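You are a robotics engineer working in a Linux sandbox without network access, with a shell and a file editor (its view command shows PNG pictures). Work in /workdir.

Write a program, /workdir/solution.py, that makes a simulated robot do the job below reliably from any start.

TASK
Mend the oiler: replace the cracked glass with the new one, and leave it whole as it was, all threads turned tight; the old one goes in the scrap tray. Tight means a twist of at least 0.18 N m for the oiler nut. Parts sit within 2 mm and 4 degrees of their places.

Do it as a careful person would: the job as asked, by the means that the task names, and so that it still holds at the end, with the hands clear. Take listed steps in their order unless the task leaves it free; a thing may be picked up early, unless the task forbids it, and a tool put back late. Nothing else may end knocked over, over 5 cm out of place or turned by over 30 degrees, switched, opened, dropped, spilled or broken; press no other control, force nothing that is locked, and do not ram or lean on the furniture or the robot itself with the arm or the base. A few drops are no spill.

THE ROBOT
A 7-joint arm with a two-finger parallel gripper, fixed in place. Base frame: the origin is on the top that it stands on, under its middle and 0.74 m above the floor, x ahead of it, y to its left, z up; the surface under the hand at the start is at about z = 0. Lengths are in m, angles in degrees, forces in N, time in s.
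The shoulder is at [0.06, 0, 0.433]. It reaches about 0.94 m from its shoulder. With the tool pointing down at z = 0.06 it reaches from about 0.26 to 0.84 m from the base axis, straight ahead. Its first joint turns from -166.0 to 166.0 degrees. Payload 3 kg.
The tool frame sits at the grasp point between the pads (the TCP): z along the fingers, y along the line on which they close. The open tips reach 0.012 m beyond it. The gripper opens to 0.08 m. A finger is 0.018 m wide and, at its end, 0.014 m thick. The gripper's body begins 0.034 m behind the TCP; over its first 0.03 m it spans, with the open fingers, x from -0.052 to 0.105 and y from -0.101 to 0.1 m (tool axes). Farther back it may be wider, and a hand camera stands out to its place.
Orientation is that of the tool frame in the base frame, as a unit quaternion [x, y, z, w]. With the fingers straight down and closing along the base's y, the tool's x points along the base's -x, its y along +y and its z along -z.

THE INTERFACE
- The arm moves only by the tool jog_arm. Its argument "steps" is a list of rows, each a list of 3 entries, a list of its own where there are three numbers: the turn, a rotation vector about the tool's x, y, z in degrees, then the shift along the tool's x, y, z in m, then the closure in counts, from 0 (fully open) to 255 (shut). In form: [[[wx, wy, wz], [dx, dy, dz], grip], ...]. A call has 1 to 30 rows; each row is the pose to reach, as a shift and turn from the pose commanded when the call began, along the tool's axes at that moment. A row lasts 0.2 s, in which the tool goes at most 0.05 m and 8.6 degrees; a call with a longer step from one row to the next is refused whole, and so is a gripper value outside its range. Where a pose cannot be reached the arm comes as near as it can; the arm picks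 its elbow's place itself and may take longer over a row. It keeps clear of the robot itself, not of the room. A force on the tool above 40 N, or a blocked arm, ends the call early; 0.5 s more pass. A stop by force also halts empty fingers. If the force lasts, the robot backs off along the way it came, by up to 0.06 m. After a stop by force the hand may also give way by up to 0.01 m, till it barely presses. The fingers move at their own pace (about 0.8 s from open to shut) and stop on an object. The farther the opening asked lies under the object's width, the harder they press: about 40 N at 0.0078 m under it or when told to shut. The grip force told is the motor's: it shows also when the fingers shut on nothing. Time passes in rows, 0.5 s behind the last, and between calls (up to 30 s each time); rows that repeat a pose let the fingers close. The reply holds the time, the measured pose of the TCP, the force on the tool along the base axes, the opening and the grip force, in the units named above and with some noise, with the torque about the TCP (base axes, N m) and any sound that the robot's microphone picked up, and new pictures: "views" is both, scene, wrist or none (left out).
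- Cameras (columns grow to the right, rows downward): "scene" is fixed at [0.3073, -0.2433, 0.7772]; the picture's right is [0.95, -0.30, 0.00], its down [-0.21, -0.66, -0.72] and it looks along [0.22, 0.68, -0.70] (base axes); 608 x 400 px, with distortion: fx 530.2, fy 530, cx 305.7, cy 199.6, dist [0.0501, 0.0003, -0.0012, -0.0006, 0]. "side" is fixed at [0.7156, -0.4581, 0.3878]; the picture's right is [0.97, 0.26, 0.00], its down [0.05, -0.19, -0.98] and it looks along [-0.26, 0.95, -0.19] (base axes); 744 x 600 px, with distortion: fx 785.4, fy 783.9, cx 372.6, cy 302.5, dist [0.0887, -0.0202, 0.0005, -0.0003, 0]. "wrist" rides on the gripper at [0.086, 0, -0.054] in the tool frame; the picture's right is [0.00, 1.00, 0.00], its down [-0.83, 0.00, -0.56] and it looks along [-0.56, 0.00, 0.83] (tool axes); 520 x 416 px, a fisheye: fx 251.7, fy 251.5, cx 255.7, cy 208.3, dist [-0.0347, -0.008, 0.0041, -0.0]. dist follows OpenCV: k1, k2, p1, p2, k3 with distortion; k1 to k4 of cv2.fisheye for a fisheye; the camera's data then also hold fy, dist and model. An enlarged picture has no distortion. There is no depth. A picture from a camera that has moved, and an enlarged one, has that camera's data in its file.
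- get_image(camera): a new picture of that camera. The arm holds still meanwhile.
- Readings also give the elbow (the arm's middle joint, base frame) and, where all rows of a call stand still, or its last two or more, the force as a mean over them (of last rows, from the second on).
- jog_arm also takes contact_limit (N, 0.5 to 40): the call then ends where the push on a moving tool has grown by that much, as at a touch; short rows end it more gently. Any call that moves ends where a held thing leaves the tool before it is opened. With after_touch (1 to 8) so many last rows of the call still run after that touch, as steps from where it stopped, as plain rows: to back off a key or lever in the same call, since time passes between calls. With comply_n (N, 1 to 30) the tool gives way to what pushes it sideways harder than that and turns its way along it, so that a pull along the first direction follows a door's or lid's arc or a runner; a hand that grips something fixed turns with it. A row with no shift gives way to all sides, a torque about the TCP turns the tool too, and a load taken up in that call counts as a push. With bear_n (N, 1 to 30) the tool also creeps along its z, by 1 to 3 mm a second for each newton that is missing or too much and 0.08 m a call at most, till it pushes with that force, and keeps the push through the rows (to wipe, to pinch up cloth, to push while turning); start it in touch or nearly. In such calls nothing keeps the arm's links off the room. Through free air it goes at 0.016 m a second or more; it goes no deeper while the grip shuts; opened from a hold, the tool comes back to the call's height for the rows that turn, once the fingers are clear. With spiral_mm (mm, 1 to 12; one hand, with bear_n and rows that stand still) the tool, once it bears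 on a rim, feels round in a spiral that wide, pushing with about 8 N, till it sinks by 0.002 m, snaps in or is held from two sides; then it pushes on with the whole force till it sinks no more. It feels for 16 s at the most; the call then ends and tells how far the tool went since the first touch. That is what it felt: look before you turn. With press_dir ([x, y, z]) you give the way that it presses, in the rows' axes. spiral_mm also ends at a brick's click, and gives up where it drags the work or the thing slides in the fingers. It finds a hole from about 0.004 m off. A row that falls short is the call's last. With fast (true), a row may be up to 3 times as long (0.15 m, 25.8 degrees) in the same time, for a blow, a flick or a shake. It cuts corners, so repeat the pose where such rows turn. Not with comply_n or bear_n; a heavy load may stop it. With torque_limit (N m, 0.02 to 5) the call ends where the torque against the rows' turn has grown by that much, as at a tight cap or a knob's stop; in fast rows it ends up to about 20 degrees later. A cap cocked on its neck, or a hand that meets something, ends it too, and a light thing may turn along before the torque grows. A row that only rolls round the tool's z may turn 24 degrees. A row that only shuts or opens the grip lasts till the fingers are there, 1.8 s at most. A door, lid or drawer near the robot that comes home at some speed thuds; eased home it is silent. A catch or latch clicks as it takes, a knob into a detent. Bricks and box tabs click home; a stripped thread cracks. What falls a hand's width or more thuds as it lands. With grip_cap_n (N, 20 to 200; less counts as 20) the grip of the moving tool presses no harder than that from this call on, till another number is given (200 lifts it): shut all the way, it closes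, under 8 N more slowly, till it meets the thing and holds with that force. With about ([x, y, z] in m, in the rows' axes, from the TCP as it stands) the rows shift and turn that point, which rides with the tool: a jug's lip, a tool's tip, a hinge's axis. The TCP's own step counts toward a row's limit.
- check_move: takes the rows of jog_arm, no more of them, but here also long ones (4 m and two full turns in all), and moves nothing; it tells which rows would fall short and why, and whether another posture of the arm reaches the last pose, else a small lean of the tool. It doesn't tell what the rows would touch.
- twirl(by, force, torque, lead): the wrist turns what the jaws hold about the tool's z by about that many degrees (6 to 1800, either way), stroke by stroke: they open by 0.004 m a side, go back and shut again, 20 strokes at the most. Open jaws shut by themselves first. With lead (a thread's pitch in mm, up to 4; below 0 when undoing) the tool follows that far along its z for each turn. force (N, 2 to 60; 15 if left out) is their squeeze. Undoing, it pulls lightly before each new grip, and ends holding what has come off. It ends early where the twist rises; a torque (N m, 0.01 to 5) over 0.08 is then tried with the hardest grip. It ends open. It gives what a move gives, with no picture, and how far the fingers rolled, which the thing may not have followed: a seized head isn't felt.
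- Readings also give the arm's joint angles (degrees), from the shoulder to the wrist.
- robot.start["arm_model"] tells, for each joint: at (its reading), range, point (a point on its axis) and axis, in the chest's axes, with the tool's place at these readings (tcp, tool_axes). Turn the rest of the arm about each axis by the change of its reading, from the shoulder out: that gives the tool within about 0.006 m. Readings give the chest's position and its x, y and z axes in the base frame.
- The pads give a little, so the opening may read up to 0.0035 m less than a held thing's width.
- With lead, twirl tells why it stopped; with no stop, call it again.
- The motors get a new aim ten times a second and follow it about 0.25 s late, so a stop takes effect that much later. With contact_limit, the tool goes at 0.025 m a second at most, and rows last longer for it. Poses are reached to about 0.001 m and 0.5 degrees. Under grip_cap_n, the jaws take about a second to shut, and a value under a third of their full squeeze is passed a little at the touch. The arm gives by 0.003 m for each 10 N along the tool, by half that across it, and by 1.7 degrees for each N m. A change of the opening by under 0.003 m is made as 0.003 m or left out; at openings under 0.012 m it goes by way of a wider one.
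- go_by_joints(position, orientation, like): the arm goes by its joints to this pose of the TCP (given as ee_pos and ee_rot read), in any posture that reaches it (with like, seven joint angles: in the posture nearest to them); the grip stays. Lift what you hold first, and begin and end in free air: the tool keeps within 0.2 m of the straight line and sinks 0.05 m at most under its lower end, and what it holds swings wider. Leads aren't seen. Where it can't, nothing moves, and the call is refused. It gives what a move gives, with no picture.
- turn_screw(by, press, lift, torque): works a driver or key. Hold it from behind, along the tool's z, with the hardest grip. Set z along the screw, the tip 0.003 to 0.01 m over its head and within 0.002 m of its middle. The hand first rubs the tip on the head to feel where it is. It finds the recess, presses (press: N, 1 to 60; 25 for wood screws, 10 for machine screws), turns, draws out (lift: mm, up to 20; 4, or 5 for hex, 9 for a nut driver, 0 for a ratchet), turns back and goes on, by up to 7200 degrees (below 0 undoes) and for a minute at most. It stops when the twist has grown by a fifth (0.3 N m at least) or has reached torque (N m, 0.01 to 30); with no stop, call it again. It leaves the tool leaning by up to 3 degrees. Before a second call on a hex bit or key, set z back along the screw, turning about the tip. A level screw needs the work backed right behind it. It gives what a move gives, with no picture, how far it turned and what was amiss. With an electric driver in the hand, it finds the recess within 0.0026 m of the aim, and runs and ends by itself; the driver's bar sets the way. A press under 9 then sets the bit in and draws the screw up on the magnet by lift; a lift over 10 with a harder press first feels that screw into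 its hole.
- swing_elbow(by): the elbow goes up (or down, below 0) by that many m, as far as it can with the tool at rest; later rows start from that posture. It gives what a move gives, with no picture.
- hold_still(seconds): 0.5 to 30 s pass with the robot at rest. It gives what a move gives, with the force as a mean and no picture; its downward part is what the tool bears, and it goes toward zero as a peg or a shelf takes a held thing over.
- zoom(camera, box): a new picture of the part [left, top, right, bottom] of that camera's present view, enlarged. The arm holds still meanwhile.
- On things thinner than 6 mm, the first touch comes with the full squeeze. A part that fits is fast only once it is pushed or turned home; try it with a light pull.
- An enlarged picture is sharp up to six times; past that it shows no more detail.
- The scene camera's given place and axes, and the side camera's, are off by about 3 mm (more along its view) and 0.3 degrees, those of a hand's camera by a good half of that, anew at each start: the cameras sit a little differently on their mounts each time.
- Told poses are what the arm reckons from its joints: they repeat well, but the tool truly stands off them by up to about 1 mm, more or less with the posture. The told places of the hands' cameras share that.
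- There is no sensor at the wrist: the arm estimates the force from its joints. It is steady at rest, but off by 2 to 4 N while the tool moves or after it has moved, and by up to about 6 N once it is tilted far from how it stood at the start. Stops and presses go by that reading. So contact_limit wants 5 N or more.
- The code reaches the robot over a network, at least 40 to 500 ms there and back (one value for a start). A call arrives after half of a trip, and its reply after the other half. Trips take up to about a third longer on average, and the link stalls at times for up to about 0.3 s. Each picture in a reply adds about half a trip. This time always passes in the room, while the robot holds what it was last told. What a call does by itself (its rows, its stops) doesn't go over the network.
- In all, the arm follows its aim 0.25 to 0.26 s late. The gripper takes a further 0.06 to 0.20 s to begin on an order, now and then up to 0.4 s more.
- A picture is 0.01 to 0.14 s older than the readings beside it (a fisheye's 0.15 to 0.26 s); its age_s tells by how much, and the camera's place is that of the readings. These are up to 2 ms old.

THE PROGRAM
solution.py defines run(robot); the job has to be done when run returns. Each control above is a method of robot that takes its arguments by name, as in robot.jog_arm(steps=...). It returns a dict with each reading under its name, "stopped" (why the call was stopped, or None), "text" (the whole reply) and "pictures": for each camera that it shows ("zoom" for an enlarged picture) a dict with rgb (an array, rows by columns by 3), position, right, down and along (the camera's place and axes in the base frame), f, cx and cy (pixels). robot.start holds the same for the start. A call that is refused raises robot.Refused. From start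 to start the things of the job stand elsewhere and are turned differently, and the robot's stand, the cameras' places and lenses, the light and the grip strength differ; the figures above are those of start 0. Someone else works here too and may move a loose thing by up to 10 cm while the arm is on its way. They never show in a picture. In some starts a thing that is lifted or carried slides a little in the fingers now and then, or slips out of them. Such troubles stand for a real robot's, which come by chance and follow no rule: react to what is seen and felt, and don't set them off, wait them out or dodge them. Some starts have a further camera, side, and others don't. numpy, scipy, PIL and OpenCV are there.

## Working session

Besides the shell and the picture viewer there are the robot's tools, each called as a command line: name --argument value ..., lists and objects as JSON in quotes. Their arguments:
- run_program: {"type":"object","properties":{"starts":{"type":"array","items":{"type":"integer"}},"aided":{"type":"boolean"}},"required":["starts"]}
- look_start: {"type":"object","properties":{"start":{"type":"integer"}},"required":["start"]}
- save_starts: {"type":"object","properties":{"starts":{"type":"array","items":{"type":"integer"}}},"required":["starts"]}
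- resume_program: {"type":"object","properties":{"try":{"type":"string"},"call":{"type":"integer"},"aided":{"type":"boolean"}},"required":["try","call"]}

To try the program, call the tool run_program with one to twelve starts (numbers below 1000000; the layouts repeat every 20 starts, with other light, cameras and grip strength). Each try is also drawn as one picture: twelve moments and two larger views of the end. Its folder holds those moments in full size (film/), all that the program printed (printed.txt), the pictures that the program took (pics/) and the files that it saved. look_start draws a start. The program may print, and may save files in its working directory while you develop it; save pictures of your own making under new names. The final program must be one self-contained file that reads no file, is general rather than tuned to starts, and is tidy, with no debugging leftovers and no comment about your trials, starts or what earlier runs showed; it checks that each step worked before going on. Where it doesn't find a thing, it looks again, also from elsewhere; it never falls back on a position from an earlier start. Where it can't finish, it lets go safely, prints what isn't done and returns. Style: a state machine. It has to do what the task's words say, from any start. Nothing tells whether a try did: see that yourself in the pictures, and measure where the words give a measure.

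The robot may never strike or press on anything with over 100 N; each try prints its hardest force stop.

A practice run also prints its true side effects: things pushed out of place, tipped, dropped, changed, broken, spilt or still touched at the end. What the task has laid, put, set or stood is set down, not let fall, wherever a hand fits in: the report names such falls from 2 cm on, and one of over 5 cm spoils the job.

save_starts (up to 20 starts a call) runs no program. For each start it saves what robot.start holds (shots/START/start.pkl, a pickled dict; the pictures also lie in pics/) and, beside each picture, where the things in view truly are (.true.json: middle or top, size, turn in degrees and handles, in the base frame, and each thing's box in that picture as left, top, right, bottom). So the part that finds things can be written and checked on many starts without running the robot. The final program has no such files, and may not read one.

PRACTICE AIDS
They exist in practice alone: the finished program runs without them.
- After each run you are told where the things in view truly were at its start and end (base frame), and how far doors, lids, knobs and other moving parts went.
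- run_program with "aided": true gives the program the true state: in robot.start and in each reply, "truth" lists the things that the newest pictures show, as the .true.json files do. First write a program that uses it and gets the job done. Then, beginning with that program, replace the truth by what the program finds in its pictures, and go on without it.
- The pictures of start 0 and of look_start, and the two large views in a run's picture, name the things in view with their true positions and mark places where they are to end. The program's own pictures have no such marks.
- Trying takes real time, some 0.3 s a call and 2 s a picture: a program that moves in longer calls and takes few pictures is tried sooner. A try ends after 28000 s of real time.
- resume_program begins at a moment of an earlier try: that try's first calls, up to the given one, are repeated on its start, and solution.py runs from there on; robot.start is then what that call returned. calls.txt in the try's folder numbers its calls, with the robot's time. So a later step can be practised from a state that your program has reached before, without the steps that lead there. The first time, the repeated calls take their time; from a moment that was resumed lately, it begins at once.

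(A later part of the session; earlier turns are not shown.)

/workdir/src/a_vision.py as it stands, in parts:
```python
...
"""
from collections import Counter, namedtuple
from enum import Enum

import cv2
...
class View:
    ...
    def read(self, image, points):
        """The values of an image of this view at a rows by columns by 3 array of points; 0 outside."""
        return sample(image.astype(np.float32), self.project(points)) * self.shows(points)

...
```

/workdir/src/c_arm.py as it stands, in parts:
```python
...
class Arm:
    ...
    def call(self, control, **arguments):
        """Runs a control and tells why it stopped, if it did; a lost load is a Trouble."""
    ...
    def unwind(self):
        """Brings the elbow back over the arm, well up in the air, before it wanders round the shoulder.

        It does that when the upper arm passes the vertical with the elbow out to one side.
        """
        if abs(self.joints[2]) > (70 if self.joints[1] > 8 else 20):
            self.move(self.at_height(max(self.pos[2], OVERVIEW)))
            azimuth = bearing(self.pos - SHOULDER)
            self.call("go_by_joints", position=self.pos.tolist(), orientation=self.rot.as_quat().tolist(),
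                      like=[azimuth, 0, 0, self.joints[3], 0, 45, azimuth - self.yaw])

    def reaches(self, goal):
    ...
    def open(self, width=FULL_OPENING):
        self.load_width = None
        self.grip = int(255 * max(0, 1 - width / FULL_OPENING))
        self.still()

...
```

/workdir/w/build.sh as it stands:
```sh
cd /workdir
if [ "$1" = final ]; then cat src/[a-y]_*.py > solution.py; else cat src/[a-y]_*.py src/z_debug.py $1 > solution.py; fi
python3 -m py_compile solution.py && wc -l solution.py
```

```bash
cd /workdir && cat src/d_hands.py
```

```text
# ---------------------------------------------------------------- finding and handling the parts

SEEN = 0.45          # share of an outline that must lie on edges
HOVER = 0.045        # height over a grasp from which the last look is taken


class Part:
    """A loose part. `pose` is where it was last seen; `hold` is its pose in tool axes while it is held."""

    def __init__(self, name, shape, neck, waist, force, yellow=True):
        self.name, self.shape, self.force, self.yellow = name, shape, force, yellow
        self.neck, self.waist = neck, waist     # (height, width) of the grasp when upright, and when not
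        self.pose = self.hold = self.lost_at = None

    @property
    def middle(self):
        return self.shape.middle(self.pose)

    @property
    def upright(self):
        return lean(self.pose.axis) < 45

    @property
    def grasp(self):
        return self.neck if self.upright else self.waist

    @property
    def hold_pitch(self):
        """The tilt of the tool that brings the held part upright."""
        return np.degrees(np.arctan2(self.hold.axis[0], -self.hold.axis[2]))

    def lose(self, place):
        self.pose, self.hold, self.lost_at = None, None, place


class Worker:
    """Finds, picks up, carries, sets down and seats parts."""

    def __init__(self, robot):
        self.arm = Arm(robot)
        self.bench = None
        self.nut = Part("nut", NUT, (0.0145, 0.028), (0.012, 0.028), 30)
        self.cover = Part("cover", COVER, (0.022, 0.022), (0.004, 0.058), 30)
        self.old = Part("cracked glass", GLASS, (0.053, 0.05), (0.043, 0.05), 25)
        self.new = Part("new glass", GLASS, (0.053, 0.05), (0.043, 0.05), 25, yellow=False)
        self.parts = [self.nut, self.cover, self.old, self.new]

    # -- what is known

    def placed(self, but=None):
        return [p for p in self.parts if p.pose and not p.hold and p is not but]

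    def load(self):
        return next((p for p in self.parts if p.hold), None)

    def held_pose(self, part):
        return Pose(self.arm.pos + self.arm.rot.apply(part.hold.pos), self.arm.rot.apply(part.hold.axis))

    def note_hold(self, part, pose):
        """Keeps a pose as seen from the tool; the pads keep the part midway between them."""
        back = self.arm.rot.inv()
        part.hold = Pose(back.apply(pose.pos - self.arm.pos) * [1, 0, 1],
                         unit(back.apply(pose.axis) * [1, 0, 1]))

    def hiders(self, part):
        """The opaque things that may stand between the camera and a part."""
        foot = Pose(self.bench.oiler, UP)
        others = [(p.shape, p.pose) for p in self.placed(but=part) if not p.shape.clear]
        return [(STEM, foot), (CUP, foot)] + others

    # -- moving

    def travel(self, goal):
        """Goes over whatever stands on the way."""
        arm, load = self.arm, self.load()
        heights = self.bench.heights(self.placed())
        near = np.any([apart(self.bench.cells, p) < 0.13 for p in np.linspace(arm.pos, goal.pos, 8)], 0)
        hang = max(0.035, np.hypot(load.neck[0], load.shape.radius) if load else 0)
        z = max(heights[near].max() + hang + 0.01, goal.pos[2])
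        if arm.pos[2] < z - 2 * MM:
            arm.move(arm.at_height(z), 0.012 if load else 0.03)
        arm.move(goal._replace(pos=at(goal.pos, z)), 0.025 if load else 0.035)
        arm.unwind()
        if arm.pos[2] > goal.pos[2] + 2 * MM:
            arm.move(goal, 0.02)

    def best_stance(self, options, opening, part):
        """Of (stance, cost) options, the cheapest that leaves the hand room and is within reach."""
        heights = self.bench.heights(self.placed(but=part))
        grown = [ndimage.maximum_filter(heights, size) for size in (3, 7, 11, 19)]
        hand = hand_points(opening)
        rated = []
        for stance, cost in options:
            points = stance.pos + attitude(stance.yaw, stance.tilt).apply(hand)
            cells = self.bench.index(points)
            crowded = [(h[cells] > points[:, 2]).any() for h in grown]
            if not crowded[0] and (part.hold or not part.shape.hides(part.pose, points).any()):
                strain = max(abs(stance.yaw - wrist_middle(stance.pos)) - 90, 0) / 60
                turn = abs(stance.yaw - self.arm.yaw) / 300
                rated.append((cost + np.dot(crowded[1:], [3, 2, 1]) + strain + turn, stance))
        for _, stance in sorted(rated, key=lambda r: r[0]):
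            if self.arm.reaches(stance):
                return stance
        raise Trouble(f"there is no room for the hand at the {part.name}")

    def off_floor(self, stance):
        """The stance, raised if need be so that the finger tips stay clear of table or tray."""
        tilt = np.radians(abs(stance.tilt))
        lowest = self.bench.floor(stance.pos) + 0.0135 * np.cos(tilt) + 0.01 * np.sin(tilt)
        return stance._replace(pos=at(stance.pos, max(stance.pos[2], lowest)))

    def yaws(self, place, axis=UP):
        """The yaws within the wrist's range at which the fingers close square to an axis."""
        if np.linalg.norm(axis[:2]) < 0.1:
            yaws = self.arm.yaw + 15 * np.arange(-24, 25)
        else:
            yaws = bearing(axis) + 180 * np.arange(-3, 4)
        return yaws[np.abs(yaws - wrist_middle(place)) < 140]

    # -- seeing

    def look_at(self, shape, pose, margin=0.012):
        view = self.arm.look(shape.middle(pose), np.hypot(shape.radius, shape.height / 2) + margin)
        if view is None:
            raise Trouble("the hand camera does not show the place")
        return view

    def settle(self, part, fit, view):
        """Lets a fit rest flat on what is under it, either way up, unless the picture speaks against that."""
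        shape, hiders, bench = part.shape, self.hiders(part), self.bench
        free = refine(shape, fit.pose, [view], (0.005, 0.005, 10), hiders)
        middle, axis = shape.middle(free.pose), free.pose.axis
        floor, ray = at(middle, bench.floor(middle)), middle - view.eye

        def on_stem(axis):
            starts = [Pose(at(bench.oiler, middle[2] + rise) - axis * shape.height / 2, axis)
                      for rise in (0, axis[2] * -0.004, axis[2] * 0.004)[:1 if shape.clear else 3]]
            return best(refine(shape, start, [view], (0.0005, 0.005, 0.1), hiders) for start in starts)

        def on_floor(axis, give):
            pose = shape.resting(floor, axis)
            pose = Pose(pose.pos + at(ray, 0) * (shape.middle(pose) - middle)[2] / ray[2], axis)
            return search(shape, [pose], [view], 0.003, (0.005, 0.0002, give), hiders, keep=1)

        ways_up = [UP] if shape.clear else [UP, -UP]
        if bench.on_oiler(middle):
            rest = best(on_stem(way) for way in ways_up)
        elif abs(axis[2]) > 0.7:
            rest = best(on_floor(way, 0.1) for way in ways_up)
        else:
            rest = best(on_floor(way[2] * unit(at(axis, 0)), 2) for way in ways_up)
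        if shape.extent(free.pose)[0] < floor[2]:
            free = on_floor(axis, 5)
        fit = free if free.evidence > 1.15 * rest.evidence + 3 else rest
        if shape.clear and fit.pose.axis[2] < -0.5:
            fit = fit._replace(pose=Pose(fit.pose.pos + fit.pose.axis * shape.height, -fit.pose.axis))
        return fit

    def accept(self, part, fit, view):
        """Takes a fit for the part's pose if it is good, of the right colour and not another part's."""
        fit = self.settle(part, fit, view)
        middle = part.shape.middle(fit.pose)
        if fit.score < SEEN or any(np.linalg.norm(p.middle - middle) < 0.012 for p in self.placed(but=part)):
            return False
        own, around = view.yellow_shares(part.shape.outline(fit.pose, view, 2 * MM, self.hiders(part))[0])
        if not self.bench.on_oiler(middle, 0.07) and ((own > 0.18) != part.yellow or around > 0.3):
            return False
        part.pose = fit.pose
        return True

    def sight(self, part):
        """Looks for a part close to where it was last seen; forgets its place if it is not there."""
        view = self.look_at(part.shape, part.pose, 0.02)
        half, rise = (0.003, 0.012) if self.bench.on_oiler(part.middle) else (0.012, 0)
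        fit = search(part.shape, [part.pose], [view], half, (half, rise + 0.001, 1), self.hiders(part), rise=rise)
        if not self.accept(part, fit, view):
            part.lose(part.middle)
        return part.pose is not None

    def identify(self, part, place, half=0.03):
        """Looks closely for the part, turned any way, with its lowest point about at the place."""
        shape = part.shape
        view = self.arm.look(place + 0.015 * UP, shape.radius + half + 0.02)
        if view is None:
            return False
        poses = [shape.resting(place, axis) for axis in directions(90 if shape is GLASS else 180)]
        return self.accept(part, search(shape, poses, [view], half, (0.01, 0.01, 8), self.hiders(part), 8), view)

    def vantage_points(self, place):
        """Stances for pictures of the table: first over the place, then round the oiler."""
        for centre in [place] + [self.bench.oiler + offset for offset in ring(0.15, 0, 4)]:
            radius = np.clip(apart(centre, SHOULDER), 0.33, 0.62)
            centre = at(SHOULDER + radius * heading(bearing(centre - SHOULDER)), OVERVIEW)
            for yaw in sorted(wrist_middle(centre) + np.array([-90, 90]), key=lambda y: abs(y - self.arm.yaw)):
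                yield Stance(centre, yaw, 0)

    def survey_table(self):
        load = self.load()
        view = self.arm.picture()
        return view, self.bench.note(view, load and load.shape.middle(self.held_pose(load)))

    def find(self, part):
        """Searches oiler, table and tray for a part, beginning near where it was lost."""
        bench, near = self.bench, part.lost_at
        for stance in self.vantage_points(near):
            self.travel(stance)
            view, _ = self.survey_table()
            spots = [at(s, bench.floor(s)) for s in bench.spots(view, part.yellow)
                     if all(apart(s, p.middle) > 0.02 for p in self.placed(but=part))][:8]
            order = np.argsort([rank + apart(s, near) / 0.1 for rank, s in enumerate(spots)])
            places = [(spots[k], 0.03) for k in order[:4]]
            if bench.tray:
                places.append((bench.tray.pos, 0.05))
            if bench.on_oiler(near, 0.1):
                level = {NUT: STEM.height, COVER: COVER_SEAT, GLASS: GLASS_SEAT}[part.shape]
                places.insert(0, (at(bench.oiler, level), 0.025))
            if any(self.identify(part, place, half) for place, half in places):
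                return
        raise Trouble(f"the {part.name} is nowhere to be seen")

    def locate(self, part):
        if not part.pose:
            self.find(part)

    def check_hold(self, part):
        """Measures how the held part sits in the fingers, where it may have slid."""
        pose = self.held_pose(part)
        view = self.look_at(part.shape, pose)
        starts = [Pose(pose.pos - slide * MM * UP, pose.axis) for slide in (-3, 0, 3, 6, 9)]
        fit = best(refine(part.shape, start, [view], (0.0003, 0.005, 2), self.hiders(part)) for start in starts)
        if fit.score < SEEN:
            raise Trouble(f"the {part.name} does not sit in the fingers as it should")
        self.note_hold(part, fit.pose)

    # -- picking up

    def plan_grasp(self, part):
        """A grasp with room for the hand that leaves the part as upright in the fingers as may be."""
        height, width = part.grasp
        axis = part.pose.axis
        centre = part.pose.pos + axis * height
        options = []
        for yaw in self.yaws(centre, axis):
            pitch = np.degrees(np.arctan2(-axis @ heading(yaw), axis[2]))
            for tilt in (-30, -15, 0, 15, 30, 45, -np.clip(pitch, -30, 30)):
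                for lift in (0, 0.003, 0.006):
                    cost = abs(wrap(pitch + tilt)) * (1 if part.upright else 0.3) + lift / MM
                    options.append((self.off_floor(Stance(centre + lift * UP, yaw, tilt)), cost))
        return self.best_stance(options, width + 0.02, part)

    def pick(self, part):
        """Grips a part wherever and however it rests."""
        arm = self.arm
        for _ in range(5):
            self.locate(part)
            before, (height, width) = part.pose, part.grasp
            grasp = self.plan_grasp(part)
            arm.open(width + 0.02)
            self.travel(grasp._replace(pos=grasp.pos + HOVER * UP))
            if self.sight(part):
                shift = part.pose.pos - before.pos + (part.pose.axis - before.axis) * height
                if np.linalg.norm(shift) < 0.005 and part.pose.axis @ before.axis > 0.995:
                    break
        else:
            raise Trouble(f"the {part.name} is not where it was seen")
        grasp = grasp._replace(pos=grasp.pos + shift)
        arm.move_exactly(grasp._replace(pos=grasp.pos + 0.025 * UP))
        arm.feel(grasp, 3 * MM)
        if arm.pos[2] > grasp.pos[2] + 3 * MM:
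            raise Trouble(f"the fingers met something over the {part.name}")
        arm.close(part.force)
        if not width - 4 * MM < arm.width < width + 2 * MM:
            raise Trouble(f"the fingers did not close on the {part.name}")
        arm.load_width = arm.width
        self.note_hold(part, part.pose)

    def take(self, part):
        """Ends with the part upright in the fingers; one that has fallen over is turned step by step."""
        for _ in range(5):
            self.pick(part)
            if abs(part.hold_pitch) < 10:
                return
            place = at(part.middle, 0)
            if self.bench.heights(self.placed())[apart(self.bench.cells, place) < 0.12].any():
                self.put_aside(part)
            else:
                stance = self.plan_release(part, place)
                self.travel(stance._replace(pos=stance.pos + 0.03 * UP))
                self.set_down(part, stance)
        raise Trouble(f"the {part.name} could not be stood up")

    # -- setting down

    def stance_for(self, part, place, yaw, tilt):
        """Where the tool is when the held part rests on the place."""
        rotation = attitude(yaw, tilt)
        pose = part.shape.resting(place, rotation.apply(part.hold.axis))
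        return self.off_floor(Stance(pose.pos - rotation.apply(part.hold.pos), yaw, tilt))

    def plan_release(self, part, place):
        """A stance that sets the held part down as upright as the hand can, near a pose that it rests in."""
        options = []
        for rest in (0, -90, 90, 180):
            for miss in range(-25, 26, 5):
                tilt = wrap(part.hold_pitch - rest - miss)
                if abs(tilt) < 52:
                    options += [(self.stance_for(part, place, yaw, tilt), abs(rest) / 4 + abs(miss) / 2)
                                for yaw in self.yaws(place)]
        return self.best_stance(options, self.arm.width + 0.02, part)

    def let_go(self, part):
        """Opens the fingers, lifts them clear and looks how the part has come to rest."""
        arm = self.arm
        part.pose, part.hold = self.held_pose(part), None
        arm.open(arm.width + 0.02)
        arm.move(arm.at_height(arm.pos[2] + HOVER), 0.015)
        self.sight(part)

    def set_down(self, part, stance):
        """Lowers the held part from over the stance until it touches, and lets go."""
        arm = self.arm
        arm.move(stance._replace(pos=stance.pos + 0.02 * UP), 0.02)
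        for _ in range(3):
            arm.feel(self.off_floor(stance._replace(pos=stance.pos - 0.005 * UP)))
            if arm.pos[2] < stance.pos[2] + 0.003:
                break
            self.check_hold(part)
            gap = part.shape.extent(self.held_pose(part))[0] - self.bench.floor(arm.pos)
            if gap < 0.003:
                break
        else:
            raise Trouble(f"something is in the way of the {part.name}")
        self.let_go(part)

    def put_aside(self, part):
        """Sets the held part on a spot that is seen to be bare."""
        for _ in range(3):
            spot = self.bench.free_spot(self.placed(), 0.08 if abs(part.hold_pitch) < 10 else 0.13)
            stance = self.plan_release(part, spot)
            self.travel(stance._replace(pos=stance.pos + 0.12 * UP))
            self.survey_table()
            if self.bench.room(self.placed())[self.bench.index(spot)] > 0.045:
                self.set_down(part, stance)
                return
        raise Trouble(f"there is no bare spot for the {part.name}")

    # -- seating

    def stance_on_stem(self, part, height):
        """Where the tool is when the held part is upright round the stem with its foot at that height."""
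        yaw = np.clip(self.arm.yaw, *(wrist_middle(self.bench.oiler) + np.array([-100, 100])))
        return self.stance_for(part, at(self.bench.oiler, height), yaw, part.hold_pitch)

    def seat(self, part, mouth, height):
        """Guides the held part in at the height `mouth`, lowers it to `height` and lets go."""
        arm = self.arm
        self.travel(self.stance_on_stem(part, STEM.height + 0.012))
        self.check_hold(part)
        for attempt in range(3):
            arm.move_exactly(self.stance_on_stem(part, mouth + 0.004))
            arm.feel(self.stance_on_stem(part, height - 0.004))
            if attempt:
                arm.still(bear_n=10, spiral_mm=5)
            self.check_hold(part)
            if self.held_pose(part).pos[2] < height + 0.002:
                self.let_go(part)
                return
        raise Trouble(f"the {part.name} does not go down to its seat")
```

```bash
cd /workdir && cat src/e_job.py src/z_debug.py; cat w/x1.py; cat w/lg.sh w/ll.sh w/sum.sh
```

```text
# ---------------------------------------------------------------- the job

THREAD_PITCH = 1.25      # mm
THREAD_START = 0.147     # height of the nut's foot when it is set on the thread
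TWIST_HOME = 0.2         # N m at which screwing down ends
TWIST_TIGHT = 0.26       # N m at which tightening ends, with a margin over the 0.18 asked for
TRIES = 10               # for each state


class State(Enum):
    FIND_OILER = "find the oiler"
    SURVEY = "measure the oiler and find the tray and the new glass"
    UNSCREW = "unscrew the nut"
    PARK_NUT = "lay the nut aside"
    PARK_COVER = "lay the cover aside"
    SCRAP = "put the cracked glass in the scrap tray"
    FIT_GLASS = "seat the new glass"
    FIT_COVER = "put the cover back"
    FIT_NUT = "set the nut on its thread"
    SCREW_DOWN = "screw the nut down"
    TIGHTEN = "turn the nut tight"
    INSPECT = "check the work"
    DONE = "done"


class Job(Worker):
    """The state machine: each state is a method that returns the next state or raises Trouble."""

    twist = 0.0

    def run(self, state=State.FIND_OILER):
        tries, troubled = Counter(), False
        while state is not State.DONE and tries[state] < TRIES:
            tries[state] += 1
            try:
                if troubled:
                    self.clear_hand()
                troubled = False
                state = getattr(self, state.name.lower())()
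            except (Trouble, self.arm.robot.Refused) as trouble:
                print(f"Trying to {state.value}: {trouble}.")
                troubled = True
        self.withdraw()
        if state is State.DONE:
            print(f"The oiler is mended, its nut took {self.twist:.2f} N m, and the old glass is in the tray.")
        else:
            left = list(State)[list(State).index(state):-1]
            print("Not done: " + "; ".join(s.value for s in left) + ".")

    def clear_hand(self):
        """Gets the hand empty and clear after a trouble."""
        arm, part = self.arm, self.load()
        if part and arm.load_width:
            self.put_aside(part)
            return
        if part:
            part.lose(arm.pos)
        arm.open(arm.width + 0.02)
        arm.move(arm.at_height(min(arm.pos[2] + HOVER, OVERVIEW)), 0.015)

    def withdraw(self):
        """Sets down what is still held, right where the hand is, and lifts the hand clear."""
        arm = self.arm
        if arm.load_width:
            arm.load_width = None
            arm.feel(arm.at_height(0.012))
        arm.open(arm.width + 0.02)
        arm.follow(arm.path(arm.at_height(OVERVIEW), 0.02))

    # -- states

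    def find_oiler(self):
        arm = self.arm
        views = {camera: arm.picture(camera) for camera in arm.robot.start["pictures"]}
        for place in oiler_candidates(views.values())[:4]:
            for camera in views:
                view = arm.look(at(place, 0.135), 0.08, camera)
                fit = view and search(HEAD, [Pose(place, UP)], [view], 0.04, (0.02, 0.002, 0.2))
                if fit and fit.score > SEEN:
                    self.bench = Bench(at(fit.pose.pos, 0))
                    return State.SURVEY
        middle = wrist_middle(arm.pos)
        arm.move(Stance(at(arm.pos, 0.42), middle + wrap(arm.yaw + 100 - middle) * 0.75, 0))
        raise Trouble("no picture shows it")

    def survey(self):
        arm, oiler = self.arm, self.bench.oiler
        turn = np.copysign(90, arm.yaw - wrist_middle(oiler))
        first, middle, last = wrist_middle(oiler) + np.array([turn, 0, -turn])
        arm.move(Stance(at(oiler, OVERVIEW), first, 0))
        arm.unwind()
        overview, views, fits = arm.picture(), [], []
        for z, yaw in ((0.24, first), (0.185, first), (0.19, middle), (0.185, last), (0.24, last)):
            arm.move(Stance(at(oiler, z), yaw, 0))
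            views.append(arm.look(at(oiler, 0.135), 0.05))
            fits.append(search(HEAD, [Pose(oiler, UP)], views[-1:], 0.02, (0.01, 0.003, 0.2)))
            if fits[-1].score < SEEN:
                arm.move(arm.at_height(OVERVIEW))
                return State.FIND_OILER
            oiler = at(np.mean([fit.pose.pos for fit in fits], 0), 0)
        oiler, agreement = calibrate(views, fits, arm.mount)
        if agreement < SEEN:
            raise Trouble("the views of the oiler do not agree")
        self.bench = Bench(oiler)
        for part, height in ((self.nut, NUT_SEAT), (self.cover, COVER_SEAT), (self.old, GLASS_SEAT)):
            part.pose = Pose(at(oiler, height), UP)
        overview.remount(arm.mount)
        self.bench.note(overview)
        self.new.lose(oiler)
        self.find(self.new)
        if not self.bench.tray:
            self.find_tray()
        return State.UNSCREW

    def find_tray(self):
        for stance in self.vantage_points(self.bench.tray.pos if self.bench.tray else self.bench.oiler):
            self.travel(stance)
            if self.survey_table()[1]:
                return
        raise Trouble("the scrap tray is nowhere to be seen")

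    def unscrew(self):
        arm, nut = self.arm, self.nut
        if not self.sight_nut():
            return State.PARK_NUT
        arm.move_exactly(self.nut_stance())
        stopped = arm.call("twirl", by=-1080, force=40, lead=-THREAD_PITCH)
        if "come off" not in stopped:
            return State.UNSCREW
        arm.grip, arm.load_width = 255, arm.width
        self.note_hold(nut, Pose(arm.pos - nut.neck[0] * UP, UP))
        return State.PARK_NUT

    def park_nut(self):
        self.locate(self.nut)
        if self.on_thread():
            return State.UNSCREW
        return State.PARK_COVER if self.parked(self.nut) else State.PARK_NUT

    def park_cover(self):
        self.locate(self.cover)
        return State.SCRAP if self.parked(self.cover) else State.PARK_COVER

    def scrap(self):
        old, bench = self.old, self.bench
        self.locate(old)
        if self.scrapped():
            return State.FIT_GLASS
        self.pick(old)
        for _ in range(3):
            place = bench.tray.pos
            stance = self.plan_release(old, place)
            self.travel(stance._replace(pos=stance.pos + 0.09 * UP))
            if not bench.find_tray(self.arm.picture()):
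                self.find_tray()
            if apart(bench.tray.pos, place) < 0.012:
                self.set_down(old, stance)
                return State.SCRAP
        raise Trouble("the tray is not where it was seen")

    def fit_glass(self):
        return State.FIT_COVER if self.fitted(self.new, CUP.height, GLASS_SEAT) else State.FIT_GLASS

    def fit_cover(self):
        return State.FIT_NUT if self.fitted(self.cover, STEM.height, COVER_SEAT) else State.FIT_COVER

    def fit_nut(self):
        self.locate(self.nut)
        if self.on_thread() or self.fitted(self.nut, STEM.height, THREAD_START):
            return State.SCREW_DOWN
        return State.FIT_NUT

    def screw_down(self):
        arm = self.arm
        if not self.sight_nut():
            return State.FIT_NUT
        arm.move_exactly(self.nut_stance())
        stopped = arm.call("twirl", by=1080, force=20, lead=THREAD_PITCH, torque=TWIST_HOME)
        return State.TIGHTEN if stopped else State.SCREW_DOWN

    def tighten(self):
        """Turns the nut on with the full grip, degree by degree, until the mean twist is enough."""
        arm = self.arm
        if not self.sight_nut():
            return State.FIT_NUT
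        arm.move_exactly(self.nut_stance())
        idle = np.mean([arm.roll(1) for _ in range(6)])
        arm.close(200)
        twists = [0, 0, 0]
        while len(twists) < 36 and np.mean(twists[-3:]) < TWIST_TIGHT:
            twists.append(arm.roll(1) - idle)
        arm.open(arm.width + 0.016)
        self.twist = np.mean(twists[-3:])
        return State.SCREW_DOWN if self.twist < TWIST_TIGHT else State.INSPECT

    def inspect(self):
        if not self.sight_nut() or not self.sits(self.nut, NUT_SEAT):
            return State.UNSCREW
        self.travel(Stance(at(self.bench.tray.pos, 0.15), self.arm.yaw, 0))
        if not self.bench.find_tray(self.arm.picture()):
            self.find_tray()
        self.sight(self.old)
        self.locate(self.old)
        return State.DONE if self.scrapped() else State.SCRAP

    # -- what the states share

    def sits(self, part, height):
        return (apart(part.middle, self.bench.oiler) < 0.002 and abs(part.pose.pos[2] - height) < 0.002
                and lean(part.pose.axis) < 3)

    def on_thread(self):
        nut = self.nut
        return nut.pose and not nut.hold and self.sits(nut, np.clip(nut.pose.pos[2], NUT_SEAT, THREAD_START))

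    def scrapped(self):
        old = self.old
        return self.bench.in_tray(old.middle) > 0.02 and old.shape.extent(old.pose)[0] < TRAY_FLOOR + 0.004

    def nut_stance(self, above=0.0):
        place = at(self.bench.oiler, self.nut.pose.pos[2] + self.nut.neck[0] + above)
        return Stance(place, wrist_middle(place), 0)

    def sight_nut(self):
        """Looks at the nut from just over the stem; tells whether it is on its thread."""
        arm = self.arm
        if not self.on_thread():
            return False
        arm.open(self.nut.neck[1] + 0.016)
        if apart(arm.pos, self.bench.oiler) > 0.005:
            self.travel(self.nut_stance(HOVER))
        arm.move(arm.at_height(self.nut_stance(0.03).pos[2]), 0.015)
        arm.move(self.nut_stance(0.03))
        return self.sight(self.nut) and self.on_thread()

    def parked(self, part):
        """Tells whether a part stands on the table, clear of oiler and tray; if not, sets it there."""
        if not part.hold:
            if (lean(part.pose.axis) < 3 and part.pose.pos[2] < 0.002
                    and apart(part.middle, self.bench.oiler) > 0.1 and self.bench.in_tray(part.middle) < -0.04):
                return True
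            self.pick(part)
        self.put_aside(part)
        return False

    def fitted(self, part, mouth, height):
        """Tells whether a part is seen to sit in its place; if not, puts it there."""
        self.locate(part)
        if self.sits(part, height):
            return True
        self.take(part)
        self.seat(part, mouth, height)
        return False


def run(robot):
    Job(robot).run()


# ---- dev hooks
import time as _time, pickle as _pk, builtins as _b
_log = open('log.txt', 'w', buffering=1)
_J = open('joints.txt', 'w', buffering=1)
_S = {'t': 0, 'truth': {}, 'n': 0, 'calls': 0}
def L(*a): _b.print('%6.1f' % _S['t'], *a, file=_log)
def _f(v, k=1000): return '[' + ' '.join('%.1f' % (x * k) for x in v) + ']'
_NAMES = {'nut': 'oiler nut', 'cover': 'oiler cover', 'cracked glass': 'cracked glass', 'new glass': 'glass'}
class _R:
    def __init__(s, r): s.r = r; s.start = r.start; s.Refused = r.Refused
    def __getattr__(s, n):
        def f(**k):
            o = getattr(s.r, n)(**k); _S['calls'] += 1
            if o.get('t'): _S['t'] = o['t']
            if 'truth' in o: _S['truth'] = {t['name']: t for t in o['truth'] if 'centre' in t}
            if 'joint angles' in o and n in ('jog_arm', 'twirl', 'go_by_joints', 'swing_elbow'):
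                _J.write('#%d %s %s %s\n' % (_S['calls'], n, _f(o['ee_pos']), o['joint angles']))
            if n == 'check_move':
                if 'fall short' in o['text']: L('   check', o['text'][:110])
            elif 'ee_pos' in o and (o['stopped'] or n == 'twirl' or 'contact_limit' in k or 'grip_cap_n' in k or 'bear_n' in k or 'torque_limit' in k or 'sound' in o):
                L('   #%d' % _S['calls'], n, {a: b for a, b in k.items() if a != 'steps'}, _f(o['ee_pos']), 'w %.1f' % (o['width'] * 1e3), 'F', o['force'], 'g', o['finger_force'], 'tz', o['ft_torque'][2], o.get('sound', ''), (o['stopped'] or '')[:90])
            return o
        return f
def _truth(part, pose):
    t = _S['truth'].get(_NAMES[part.name])
    if not t or pose is None: return ''
    return 'ERR ' + _f(part.shape.middle(pose) - t['centre']) + ' true tilt %s' % t.get('tilt')
def _yel(s, part, r, view):
    p = part.shape.outline(r.pose, view, 2 * MM, s.hiders(part))[0]
    return view.yellow_shares(p) if len(p) else (-1, -1)
def _state(s):
    d = dict(arm={k: v for k, v in vars(s.arm).items() if k != 'robot'}, bench=s.bench and {k: (tuple(v) if isinstance(v, Pose) else v) for k, v in vars(s.bench).items() if k != 'cells'},
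             parts=[(p.pose and tuple(p.pose), p.hold and tuple(p.hold), p.lost_at) for p in s.parts], pictures=s.arm.robot.start['pictures'])
    d['arm'] = {k: d['arm'][k] for k in ('grip', 'load_width', 'mount', 'lens_place', 'lens_axes')}
    d['pictures'] = {k: {**p, 'rgb': np.zeros(p['rgb'].shape[:2] + (0,))} for k, p in d['pictures'].items()}
    _pk.dump(d, open('state%03d.pkl' % _S['calls'], 'wb'))
def restore(robot, path):
    d = _pk.load(open(path, 'rb')); r = _R(robot)
    r.start = {**robot.hold_still(seconds=0.5), 'pictures': d['pictures']}
    j = Job(r); vars(j.arm).update(d['arm'])
    j.bench = Bench(d['bench']['oiler']); vars(j.bench).update(d['bench']); j.bench.tray = j.bench.tray and Pose(*j.bench.tray)
    for p, (a, b, c) in zip(j.parts, d['parts']): p.pose, p.hold, p.lost_at = a and Pose(*a), b and Pose(*b), c
    return j
_look0, _pic0 = Arm.look, Arm.picture
def _keep(v, arm):
    if v is not None:
        _S['n'] += 1; _S['view'] = v
        p = dict(v.picture); p['rgb'] = cv2.imencode('.png', p['rgb'])[1]
        _pk.dump((p, v.hand and (v.hand[0], v.hand[1].as_quat(), v.hand[2]), arm.mount.copy(), _S['truth']), open('v%03d.pkl' % _S['n'], 'wb'))
    return v
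Arm.look = lambda s, *a, **k: _keep(_look0(s, *a, **k), s)
Arm.picture = lambda s, *a, **k: _keep(_pic0(s, *a, **k), s)
def _wrap(cls, name, after=None, before=None):
    f0 = getattr(cls, name)
    def f(s, *a, **k):
        if before: before(s, *a, **k)
        r = f0(s, *a, **k)
        if after: after(s, r, *a, **k)
        return r
    setattr(cls, name, f)
_wrap(Worker, 'settle', lambda s, r, part, fit, view: L('  v%03d settle' % _S['n'], part.name, 'score %.2f ev %.0f' % (r.score, r.evidence), _f(r.pose.pos), 'lean %.1f' % lean(r.pose.axis), 'y %.2f/%.2f' % _yel(s, part, r, view), _truth(part, r.pose)))
_wrap(Worker, 'check_hold', lambda s, r, part: L('  v%03d hold' % _S['n'], part.name, _f(part.hold.pos), 'pitch %.1f' % np.degrees(np.arctan2(part.hold.axis[0], -part.hold.axis[2])), 'at', _f(s.held_pose(part).pos), 'score %.2f' % rate(part.shape, s.held_pose(part), [_S['view']], s.hiders(part)).score, _truth(part, s.held_pose(part))))
_wrap(Worker, 'pick', lambda s, r, part: L(' picked', part.name, _f(part.hold.pos)))
_wrap(Worker, 'best_stance', lambda s, r, *a: L('  stance', _f(r.pos), 'yaw %.0f (%.0f) tilt %.0f' % (r.yaw, r.yaw - wrist_middle(r.pos), r.tilt)))
_wrap(Worker, 'find', before=lambda s, part: L(' find', part.name, _f(part.lost_at)))
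_wrap(Bench, 'find_tray', lambda s, r, v: L('  v%03d tray' % _S['n'], r, s.tray and _f(s.tray.pos)))
_wrap(Job, 'survey', lambda s, r: L(' oiler', _f(s.bench.oiler), 'mount', _f(s.arm.mount[:3]), _f(s.arm.mount[3:], 57.3), s.nut.pose and _truth(s.nut, s.nut.pose)))
for _s in list(State)[:-1]:
    _wrap(Job, _s.name.lower(), before=lambda s, _s=_s: (L('STATE', _s.name, '#%d' % _S['calls'], 'cpu %.0f' % _time.process_time()), _state(s)))
def print(*a):
    _b.print(*a); L('PRINT', *a)
def run(robot):
    Job(_R(robot)).run()
_wrap(Job, 'sight_nut', lambda s, r: L('  nut yaw', _S['truth'].get('oiler nut', {}).get('yaw')))
_wrap(Arm, 'roll', lambda s, r, t: _log.write('%d%s ' % (round(r * 100), '' if s.grip == 255 else 'o')))
def resume(robot, run, call):
    return restore(robot, '/workdir/runs/%s/state%03d.pkl' % (run, call))

def run(robot):
    j = resume(robot, '034_start36', 214)
    j.run(State.FIT_NUT)
# lg.sh RUN FROMSTATE N
sed -n "/STATE $2/,\$p" /workdir/runs/$1/log.txt | sed 's/stopped in row \([0-9]*\): the force on the tool changed.*/TOUCH \1/; s/jog_arm //; s/true tilt/tt/' | cut -c1-160 | head -${3:-40}
# ll.sh RUN [N] : compact log
sed 's/stopped in row \([0-9]*\): the force on the tool changed.*/TOUCH \1/; s/jog_arm //; s/true tilt/tt/; s/contact_limit/cl/; s/grip_cap_n/grip/; s/ y [0-9./-]* / /' /workdir/runs/$1/log.txt | grep -v -E ' tray (True|False)' | cut -c1-150 | head -${2:-60}
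# sum.sh RUNPREFIX : one line per try + notable events
for d in /workdir/runs/$1_*; do echo "== $(basename $d) $(tail -1 $d/calls.txt | cut -d' ' -f1,2) finds $(grep -c ' find ' $d/log.txt) checks $(grep -c 'check would' $d/log.txt) unwind $(grep -c go_by $d/joints.txt) spiral $(grep -c spiral $d/log.txt) minscore $(grep -E 'settle|hold' $d/log.txt | grep -o 'score [0-9.]*' | sort | head -2 | cut -c7- | tr '\n' ' ')"; done
```

```bash
cd /workdir && python3 - <<'E'
import re
p='src/c_arm.py'; s=open(p).read()
s=s.replace('''            self.call("go_by_joints", position=self.pos.tolist(), orientation=self.rot.as_quat().tolist(),
                      like=[azimuth, 0, 0, self.joints[3], 0, 45, azimuth - self.yaw])
''','''            with suppress(self.robot.Refused):
                self.call("go_by_joints", position=self.pos.tolist(), orientation=self.rot.as_quat().tolist(),
                          like=[azimuth, 0, 0, self.joints[3], 0, 45, azimuth - self.yaw])
''')
open(p,'w').write(s)
p='src/a_vision.py'; s=open(p).read()
s=s.replace("from collections import Counter, namedtuple\n","from collections import Counter, namedtuple\nfrom contextlib import suppress\n")
open(p,'w').write(s)
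E
sh w/build.sh final; cp solution.py w/final_v1.py; grep -n "go_by" -B3 -A3 runs/038_start36/joints.txt | head -30; grep -n "no way" -B6 -A3 runs/038_start36/log.txt | cut -c1-200
```

```text
1347 solution.py
3-#9 jog_arm [426.5 38.4 329.9] [21.4, -23.5, -16.5, 158.7, -9.4, 44.2, -127.9]
4-#10 jog_arm [441.9 79.2 197.1] [28.4, 7.0, -23.0, 151.7, 59.2, 39.0, -143.3]
5-#11 jog_arm [441.3 79.3 329.3] [26.0, -17.6, -24.5, 154.2, 31.0, 48.2, -115.9]
6:#12 go_by_joints [441.5 79.5 329.1] [31.6, -18.5, -30.3, 154.4, 28.8, 47.3, -114.3]
7-#13 jog_arm [442.2 79.7 62.0] [31.7, 35.4, -22.7, 140.2, 88.1, 42.7, -168.1]
8-#16 jog_arm [442.7 78.5 41.2] [30.5, 39.2, -21.5, 137.8, 89.9, 43.1, -169.7]
9-#17 jog_arm [442.6 79.3 42.3] [30.6, 38.9, -21.3, 138.1, 91.1, 42.7, -170.3]
--
17-#26 jog_arm [557.7 46.8 330.8] [97.2, 24.0, -85.2, 134.1, -9.4, 47.1, -77.6]
18-#27 jog_arm [558.9 46.4 330.4] [115.3, -0.1, -110.0, 134.6, -0.3, 45.5, -134.9]
19-#28 jog_arm [559.0 46.4 330.4] [115.3, -0.1, -110.0, 134.6, -0.3, 45.4, -134.7]
20:#29 go_by_joints [559.0 46.4 330.4] [115.3, -0.1, -110.0, 134.6, -0.3, 45.4, -134.7]
21-#35 jog_arm [559.0 46.4 330.4] [115.3, -0.1, -110.0, 134.7, -0.3, 45.4, -134.7]
22-#36 jog_arm [572.7 -66.3 175.0] [133.2, -30.1, -135.0, 136.6, -109.8, 52.5, -37.8]
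23-#37 jog_arm [572.7 -66.3 330.5] [120.0, 2.7, -122.8, 142.2, -77.0, 32.7, -62.1]
24:#38 go_by_joints [572.6 -66.2 330.2] [-72.3, -4.1, 69.3, 142.3, -75.8, 31.5, -62.5]
25-#39 jog_arm [571.5 -65.8 61.6] [-46.3, 53.0, 42.3, 129.4, -125.2, 64.9, -32.9]
26-#42 jog_arm [571.9 -65.3 41.6] [-45.4, 56.4, 41.1, 127.5, -127.3, 65.9, -32.3]
27-#43 jog_arm [571.8 -65.7 41.8] [-45.7, 56.4, 41.2, 127.4, -126.9, 65.6, -32.1]
18- 664.5   stance [572.0 -66.4 16.6] yaw 125 (88) tilt 45
19- 684.6   v006 settle nut score 0.81 ev 187 [571.8 -65.7 16.1] lean 180.0 y 0.94/0.00 ERR [-0.2 0.3 0.1] true tilt 180
20- 690.3    #44 jog_arm {'contact_limit': 6} [571.7 -66.3 17.1] w 48.0 F [0.3, -0.9, -2.2] g 0.2 tz 0.13  
21- 692.2    #45 jog_arm {'grip_cap_n': 30} [571.6 -66.3 17.1] w 27.0 F [0.0, -1.1, -2.1] g 27.7 tz 0.12  
22- 692.2  picked nut [-1.0 -0.0 0.4]
23- 692.2   stance [416.2 -15.6 17.4] yaw 125 (83) tilt -30
24: 700.9 PRINT Trying to set the nut on its thread: it found no way there; nothing moved.
25- 700.9   stance [416.2 -15.6 17.4] yaw 126 (83) tilt -30
26- 705.0   v007 tray False [250.8 252.6 4.0]
27- 710.0    #55 jog_arm {'contact_limit': 6} [416.6 -15.2 17.6] w 26.9 F [0.5, -0.8, 4.9] g 27.5 tz 0.14  
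```

run_program --starts '[101,102,103,104]'

```text
start 101: the program ran to its end; ended at 806 s after 275 calls; force stops 0; side effects: none; picture: runs/039_start101/film.png
truly, at the start (base frame, m): glass middle [0.5, 0.297, 0.028], turned 47.0 degrees; oiler cover middle [0.409, 0.369, 0.128], turned -135.0 degrees; oiler nut middle [0.409, 0.369, 0.147], turned -135.0 degrees; cracked glass middle [0.409, 0.369, 0.096], turned -135.0 degrees; scrap tray top [0.436, 0.519, 0.004], turned -172.0 degrees
truly, at the end (base frame, m): glass middle [0.409, 0.369, 0.096], turned 47.0 degrees; oiler cover middle [0.409, 0.369, 0.128], turned -169.0 degrees; oiler nut middle [0.409, 0.369, 0.147], turned 149.0 degrees; cracked glass middle [0.439, 0.519, 0.032], turned -135.0 degrees; scrap tray top [0.436, 0.519, 0.004], turned -172.0 degrees; scrap tray middle [0.436, 0.519, 0.011], turned -172.0 degrees
The oiler is mended, its nut took 0.34 N m, and the old glass is in the tray.

start 102: the program ran to its end; ended at 830 s after 292 calls; force stops 0; side effects: none; picture: runs/039_start102/film.png
truly, at the start (base frame, m): glass middle [0.727, 0.184, 0.028], turned 72.0 degrees; oiler cover middle [0.55, 0.178, 0.128], turned 0.0 degrees; oiler nut middle [0.55, 0.178, 0.147], turned 0.0 degrees; cracked glass middle [0.55, 0.178, 0.096], turned 0.0 degrees; scrap tray top [0.302, 0.209, 0.004], turned 28.0 degrees; scrap tray middle [0.302, 0.209, 0.011], turned 28.0 degrees
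truly, at the end (base frame, m): glass middle [0.551, 0.178, 0.096], turned 72.0 degrees; oiler cover middle [0.551, 0.178, 0.128], turned 45.0 degrees; oiler nut middle [0.55, 0.178, 0.147], turned 26.0 degrees; cracked glass middle [0.313, 0.213, 0.032], turned 60.0 degrees; scrap tray top [0.302, 0.209, 0.004], turned 28.0 degrees; scrap tray middle [0.302, 0.209, 0.011], turned 28.0 degrees
The oiler is mended, its nut took 0.27 N m, and the old glass is in the tray.

start 103: the program ran to its end; ended at 726 s after 313 calls; force stops 0; side effects: none; picture: runs/039_start103/film.png
truly, at the start (base frame, m): glass middle [0.42, 0.271, 0.028], turned 115.0 degrees; oiler cover middle [0.5, 0.178, 0.128], turned 0.0 degrees; oiler nut middle [0.5, 0.178, 0.147], turned 0.0 degrees; cracked glass middle [0.5, 0.178, 0.096], turned 0.0 degrees; scrap tray top [0.345, 0.088, 0.004], turned -15.0 degrees; parts bin middle [0.02, 0.528, 0.063], turned 88.0 degrees
truly, at the end (base frame, m): glass middle [0.5, 0.178, 0.096], turned 111.0 degrees; oiler cover middle [0.5, 0.178, 0.128], turned 0.0 degrees; oiler nut middle [0.5, 0.178, 0.147], turned 64.0 degrees; cracked glass middle [0.351, 0.087, 0.032], turned 0.0 degrees; scrap tray top [0.345, 0.088, 0.004], turned -15.0 degrees; scrap tray middle [0.345, 0.088, 0.011], turned -15.0 degrees
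Trying to lay the nut aside: the part has slipped out of the fingers.
Trying to seat the new glass: the part has slipped out of the fingers.
Trying to set the nut on its thread: the part has slipped out of the fingers.
The oiler is mended, its nut took 0.29 N m, and the old glass is in the tray.

start 104: the program ran to its end; ended at 748 s after 270 calls; force stops 0; side effects: none; picture: runs/039_start104/film.png
truly, at the start (base frame, m): glass middle [0.551, -0.015, 0.028], turned 128.0 degrees; oiler cover middle [0.55, 0.178, 0.128], turned 0.0 degrees; oiler nut middle [0.55, 0.178, 0.147], turned 0.0 degrees; cracked glass middle [0.55, 0.178, 0.096], turned 0.0 degrees; scrap tray top [0.473, 0.316, 0.004], turned -2.0 degrees
truly, at the end (base frame, m): glass middle [0.55, 0.178, 0.096], turned 124.0 degrees; oiler cover middle [0.55, 0.178, 0.128], turned 0.0 degrees; oiler nut middle [0.55, 0.178, 0.147], turned -28.0 degrees; cracked glass middle [0.477, 0.314, 0.032], turned 0.0 degrees; scrap tray top [0.473, 0.316, 0.004], turned -2.0 degrees; scrap tray middle [0.473, 0.316, 0.011], turned -2.0 degrees
The oiler is mended, its nut took 0.33 N m, and the old glass is in the tray.
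```

```bash
cd /workdir && sh w/build.sh
```

```text
1426 solution.py
```

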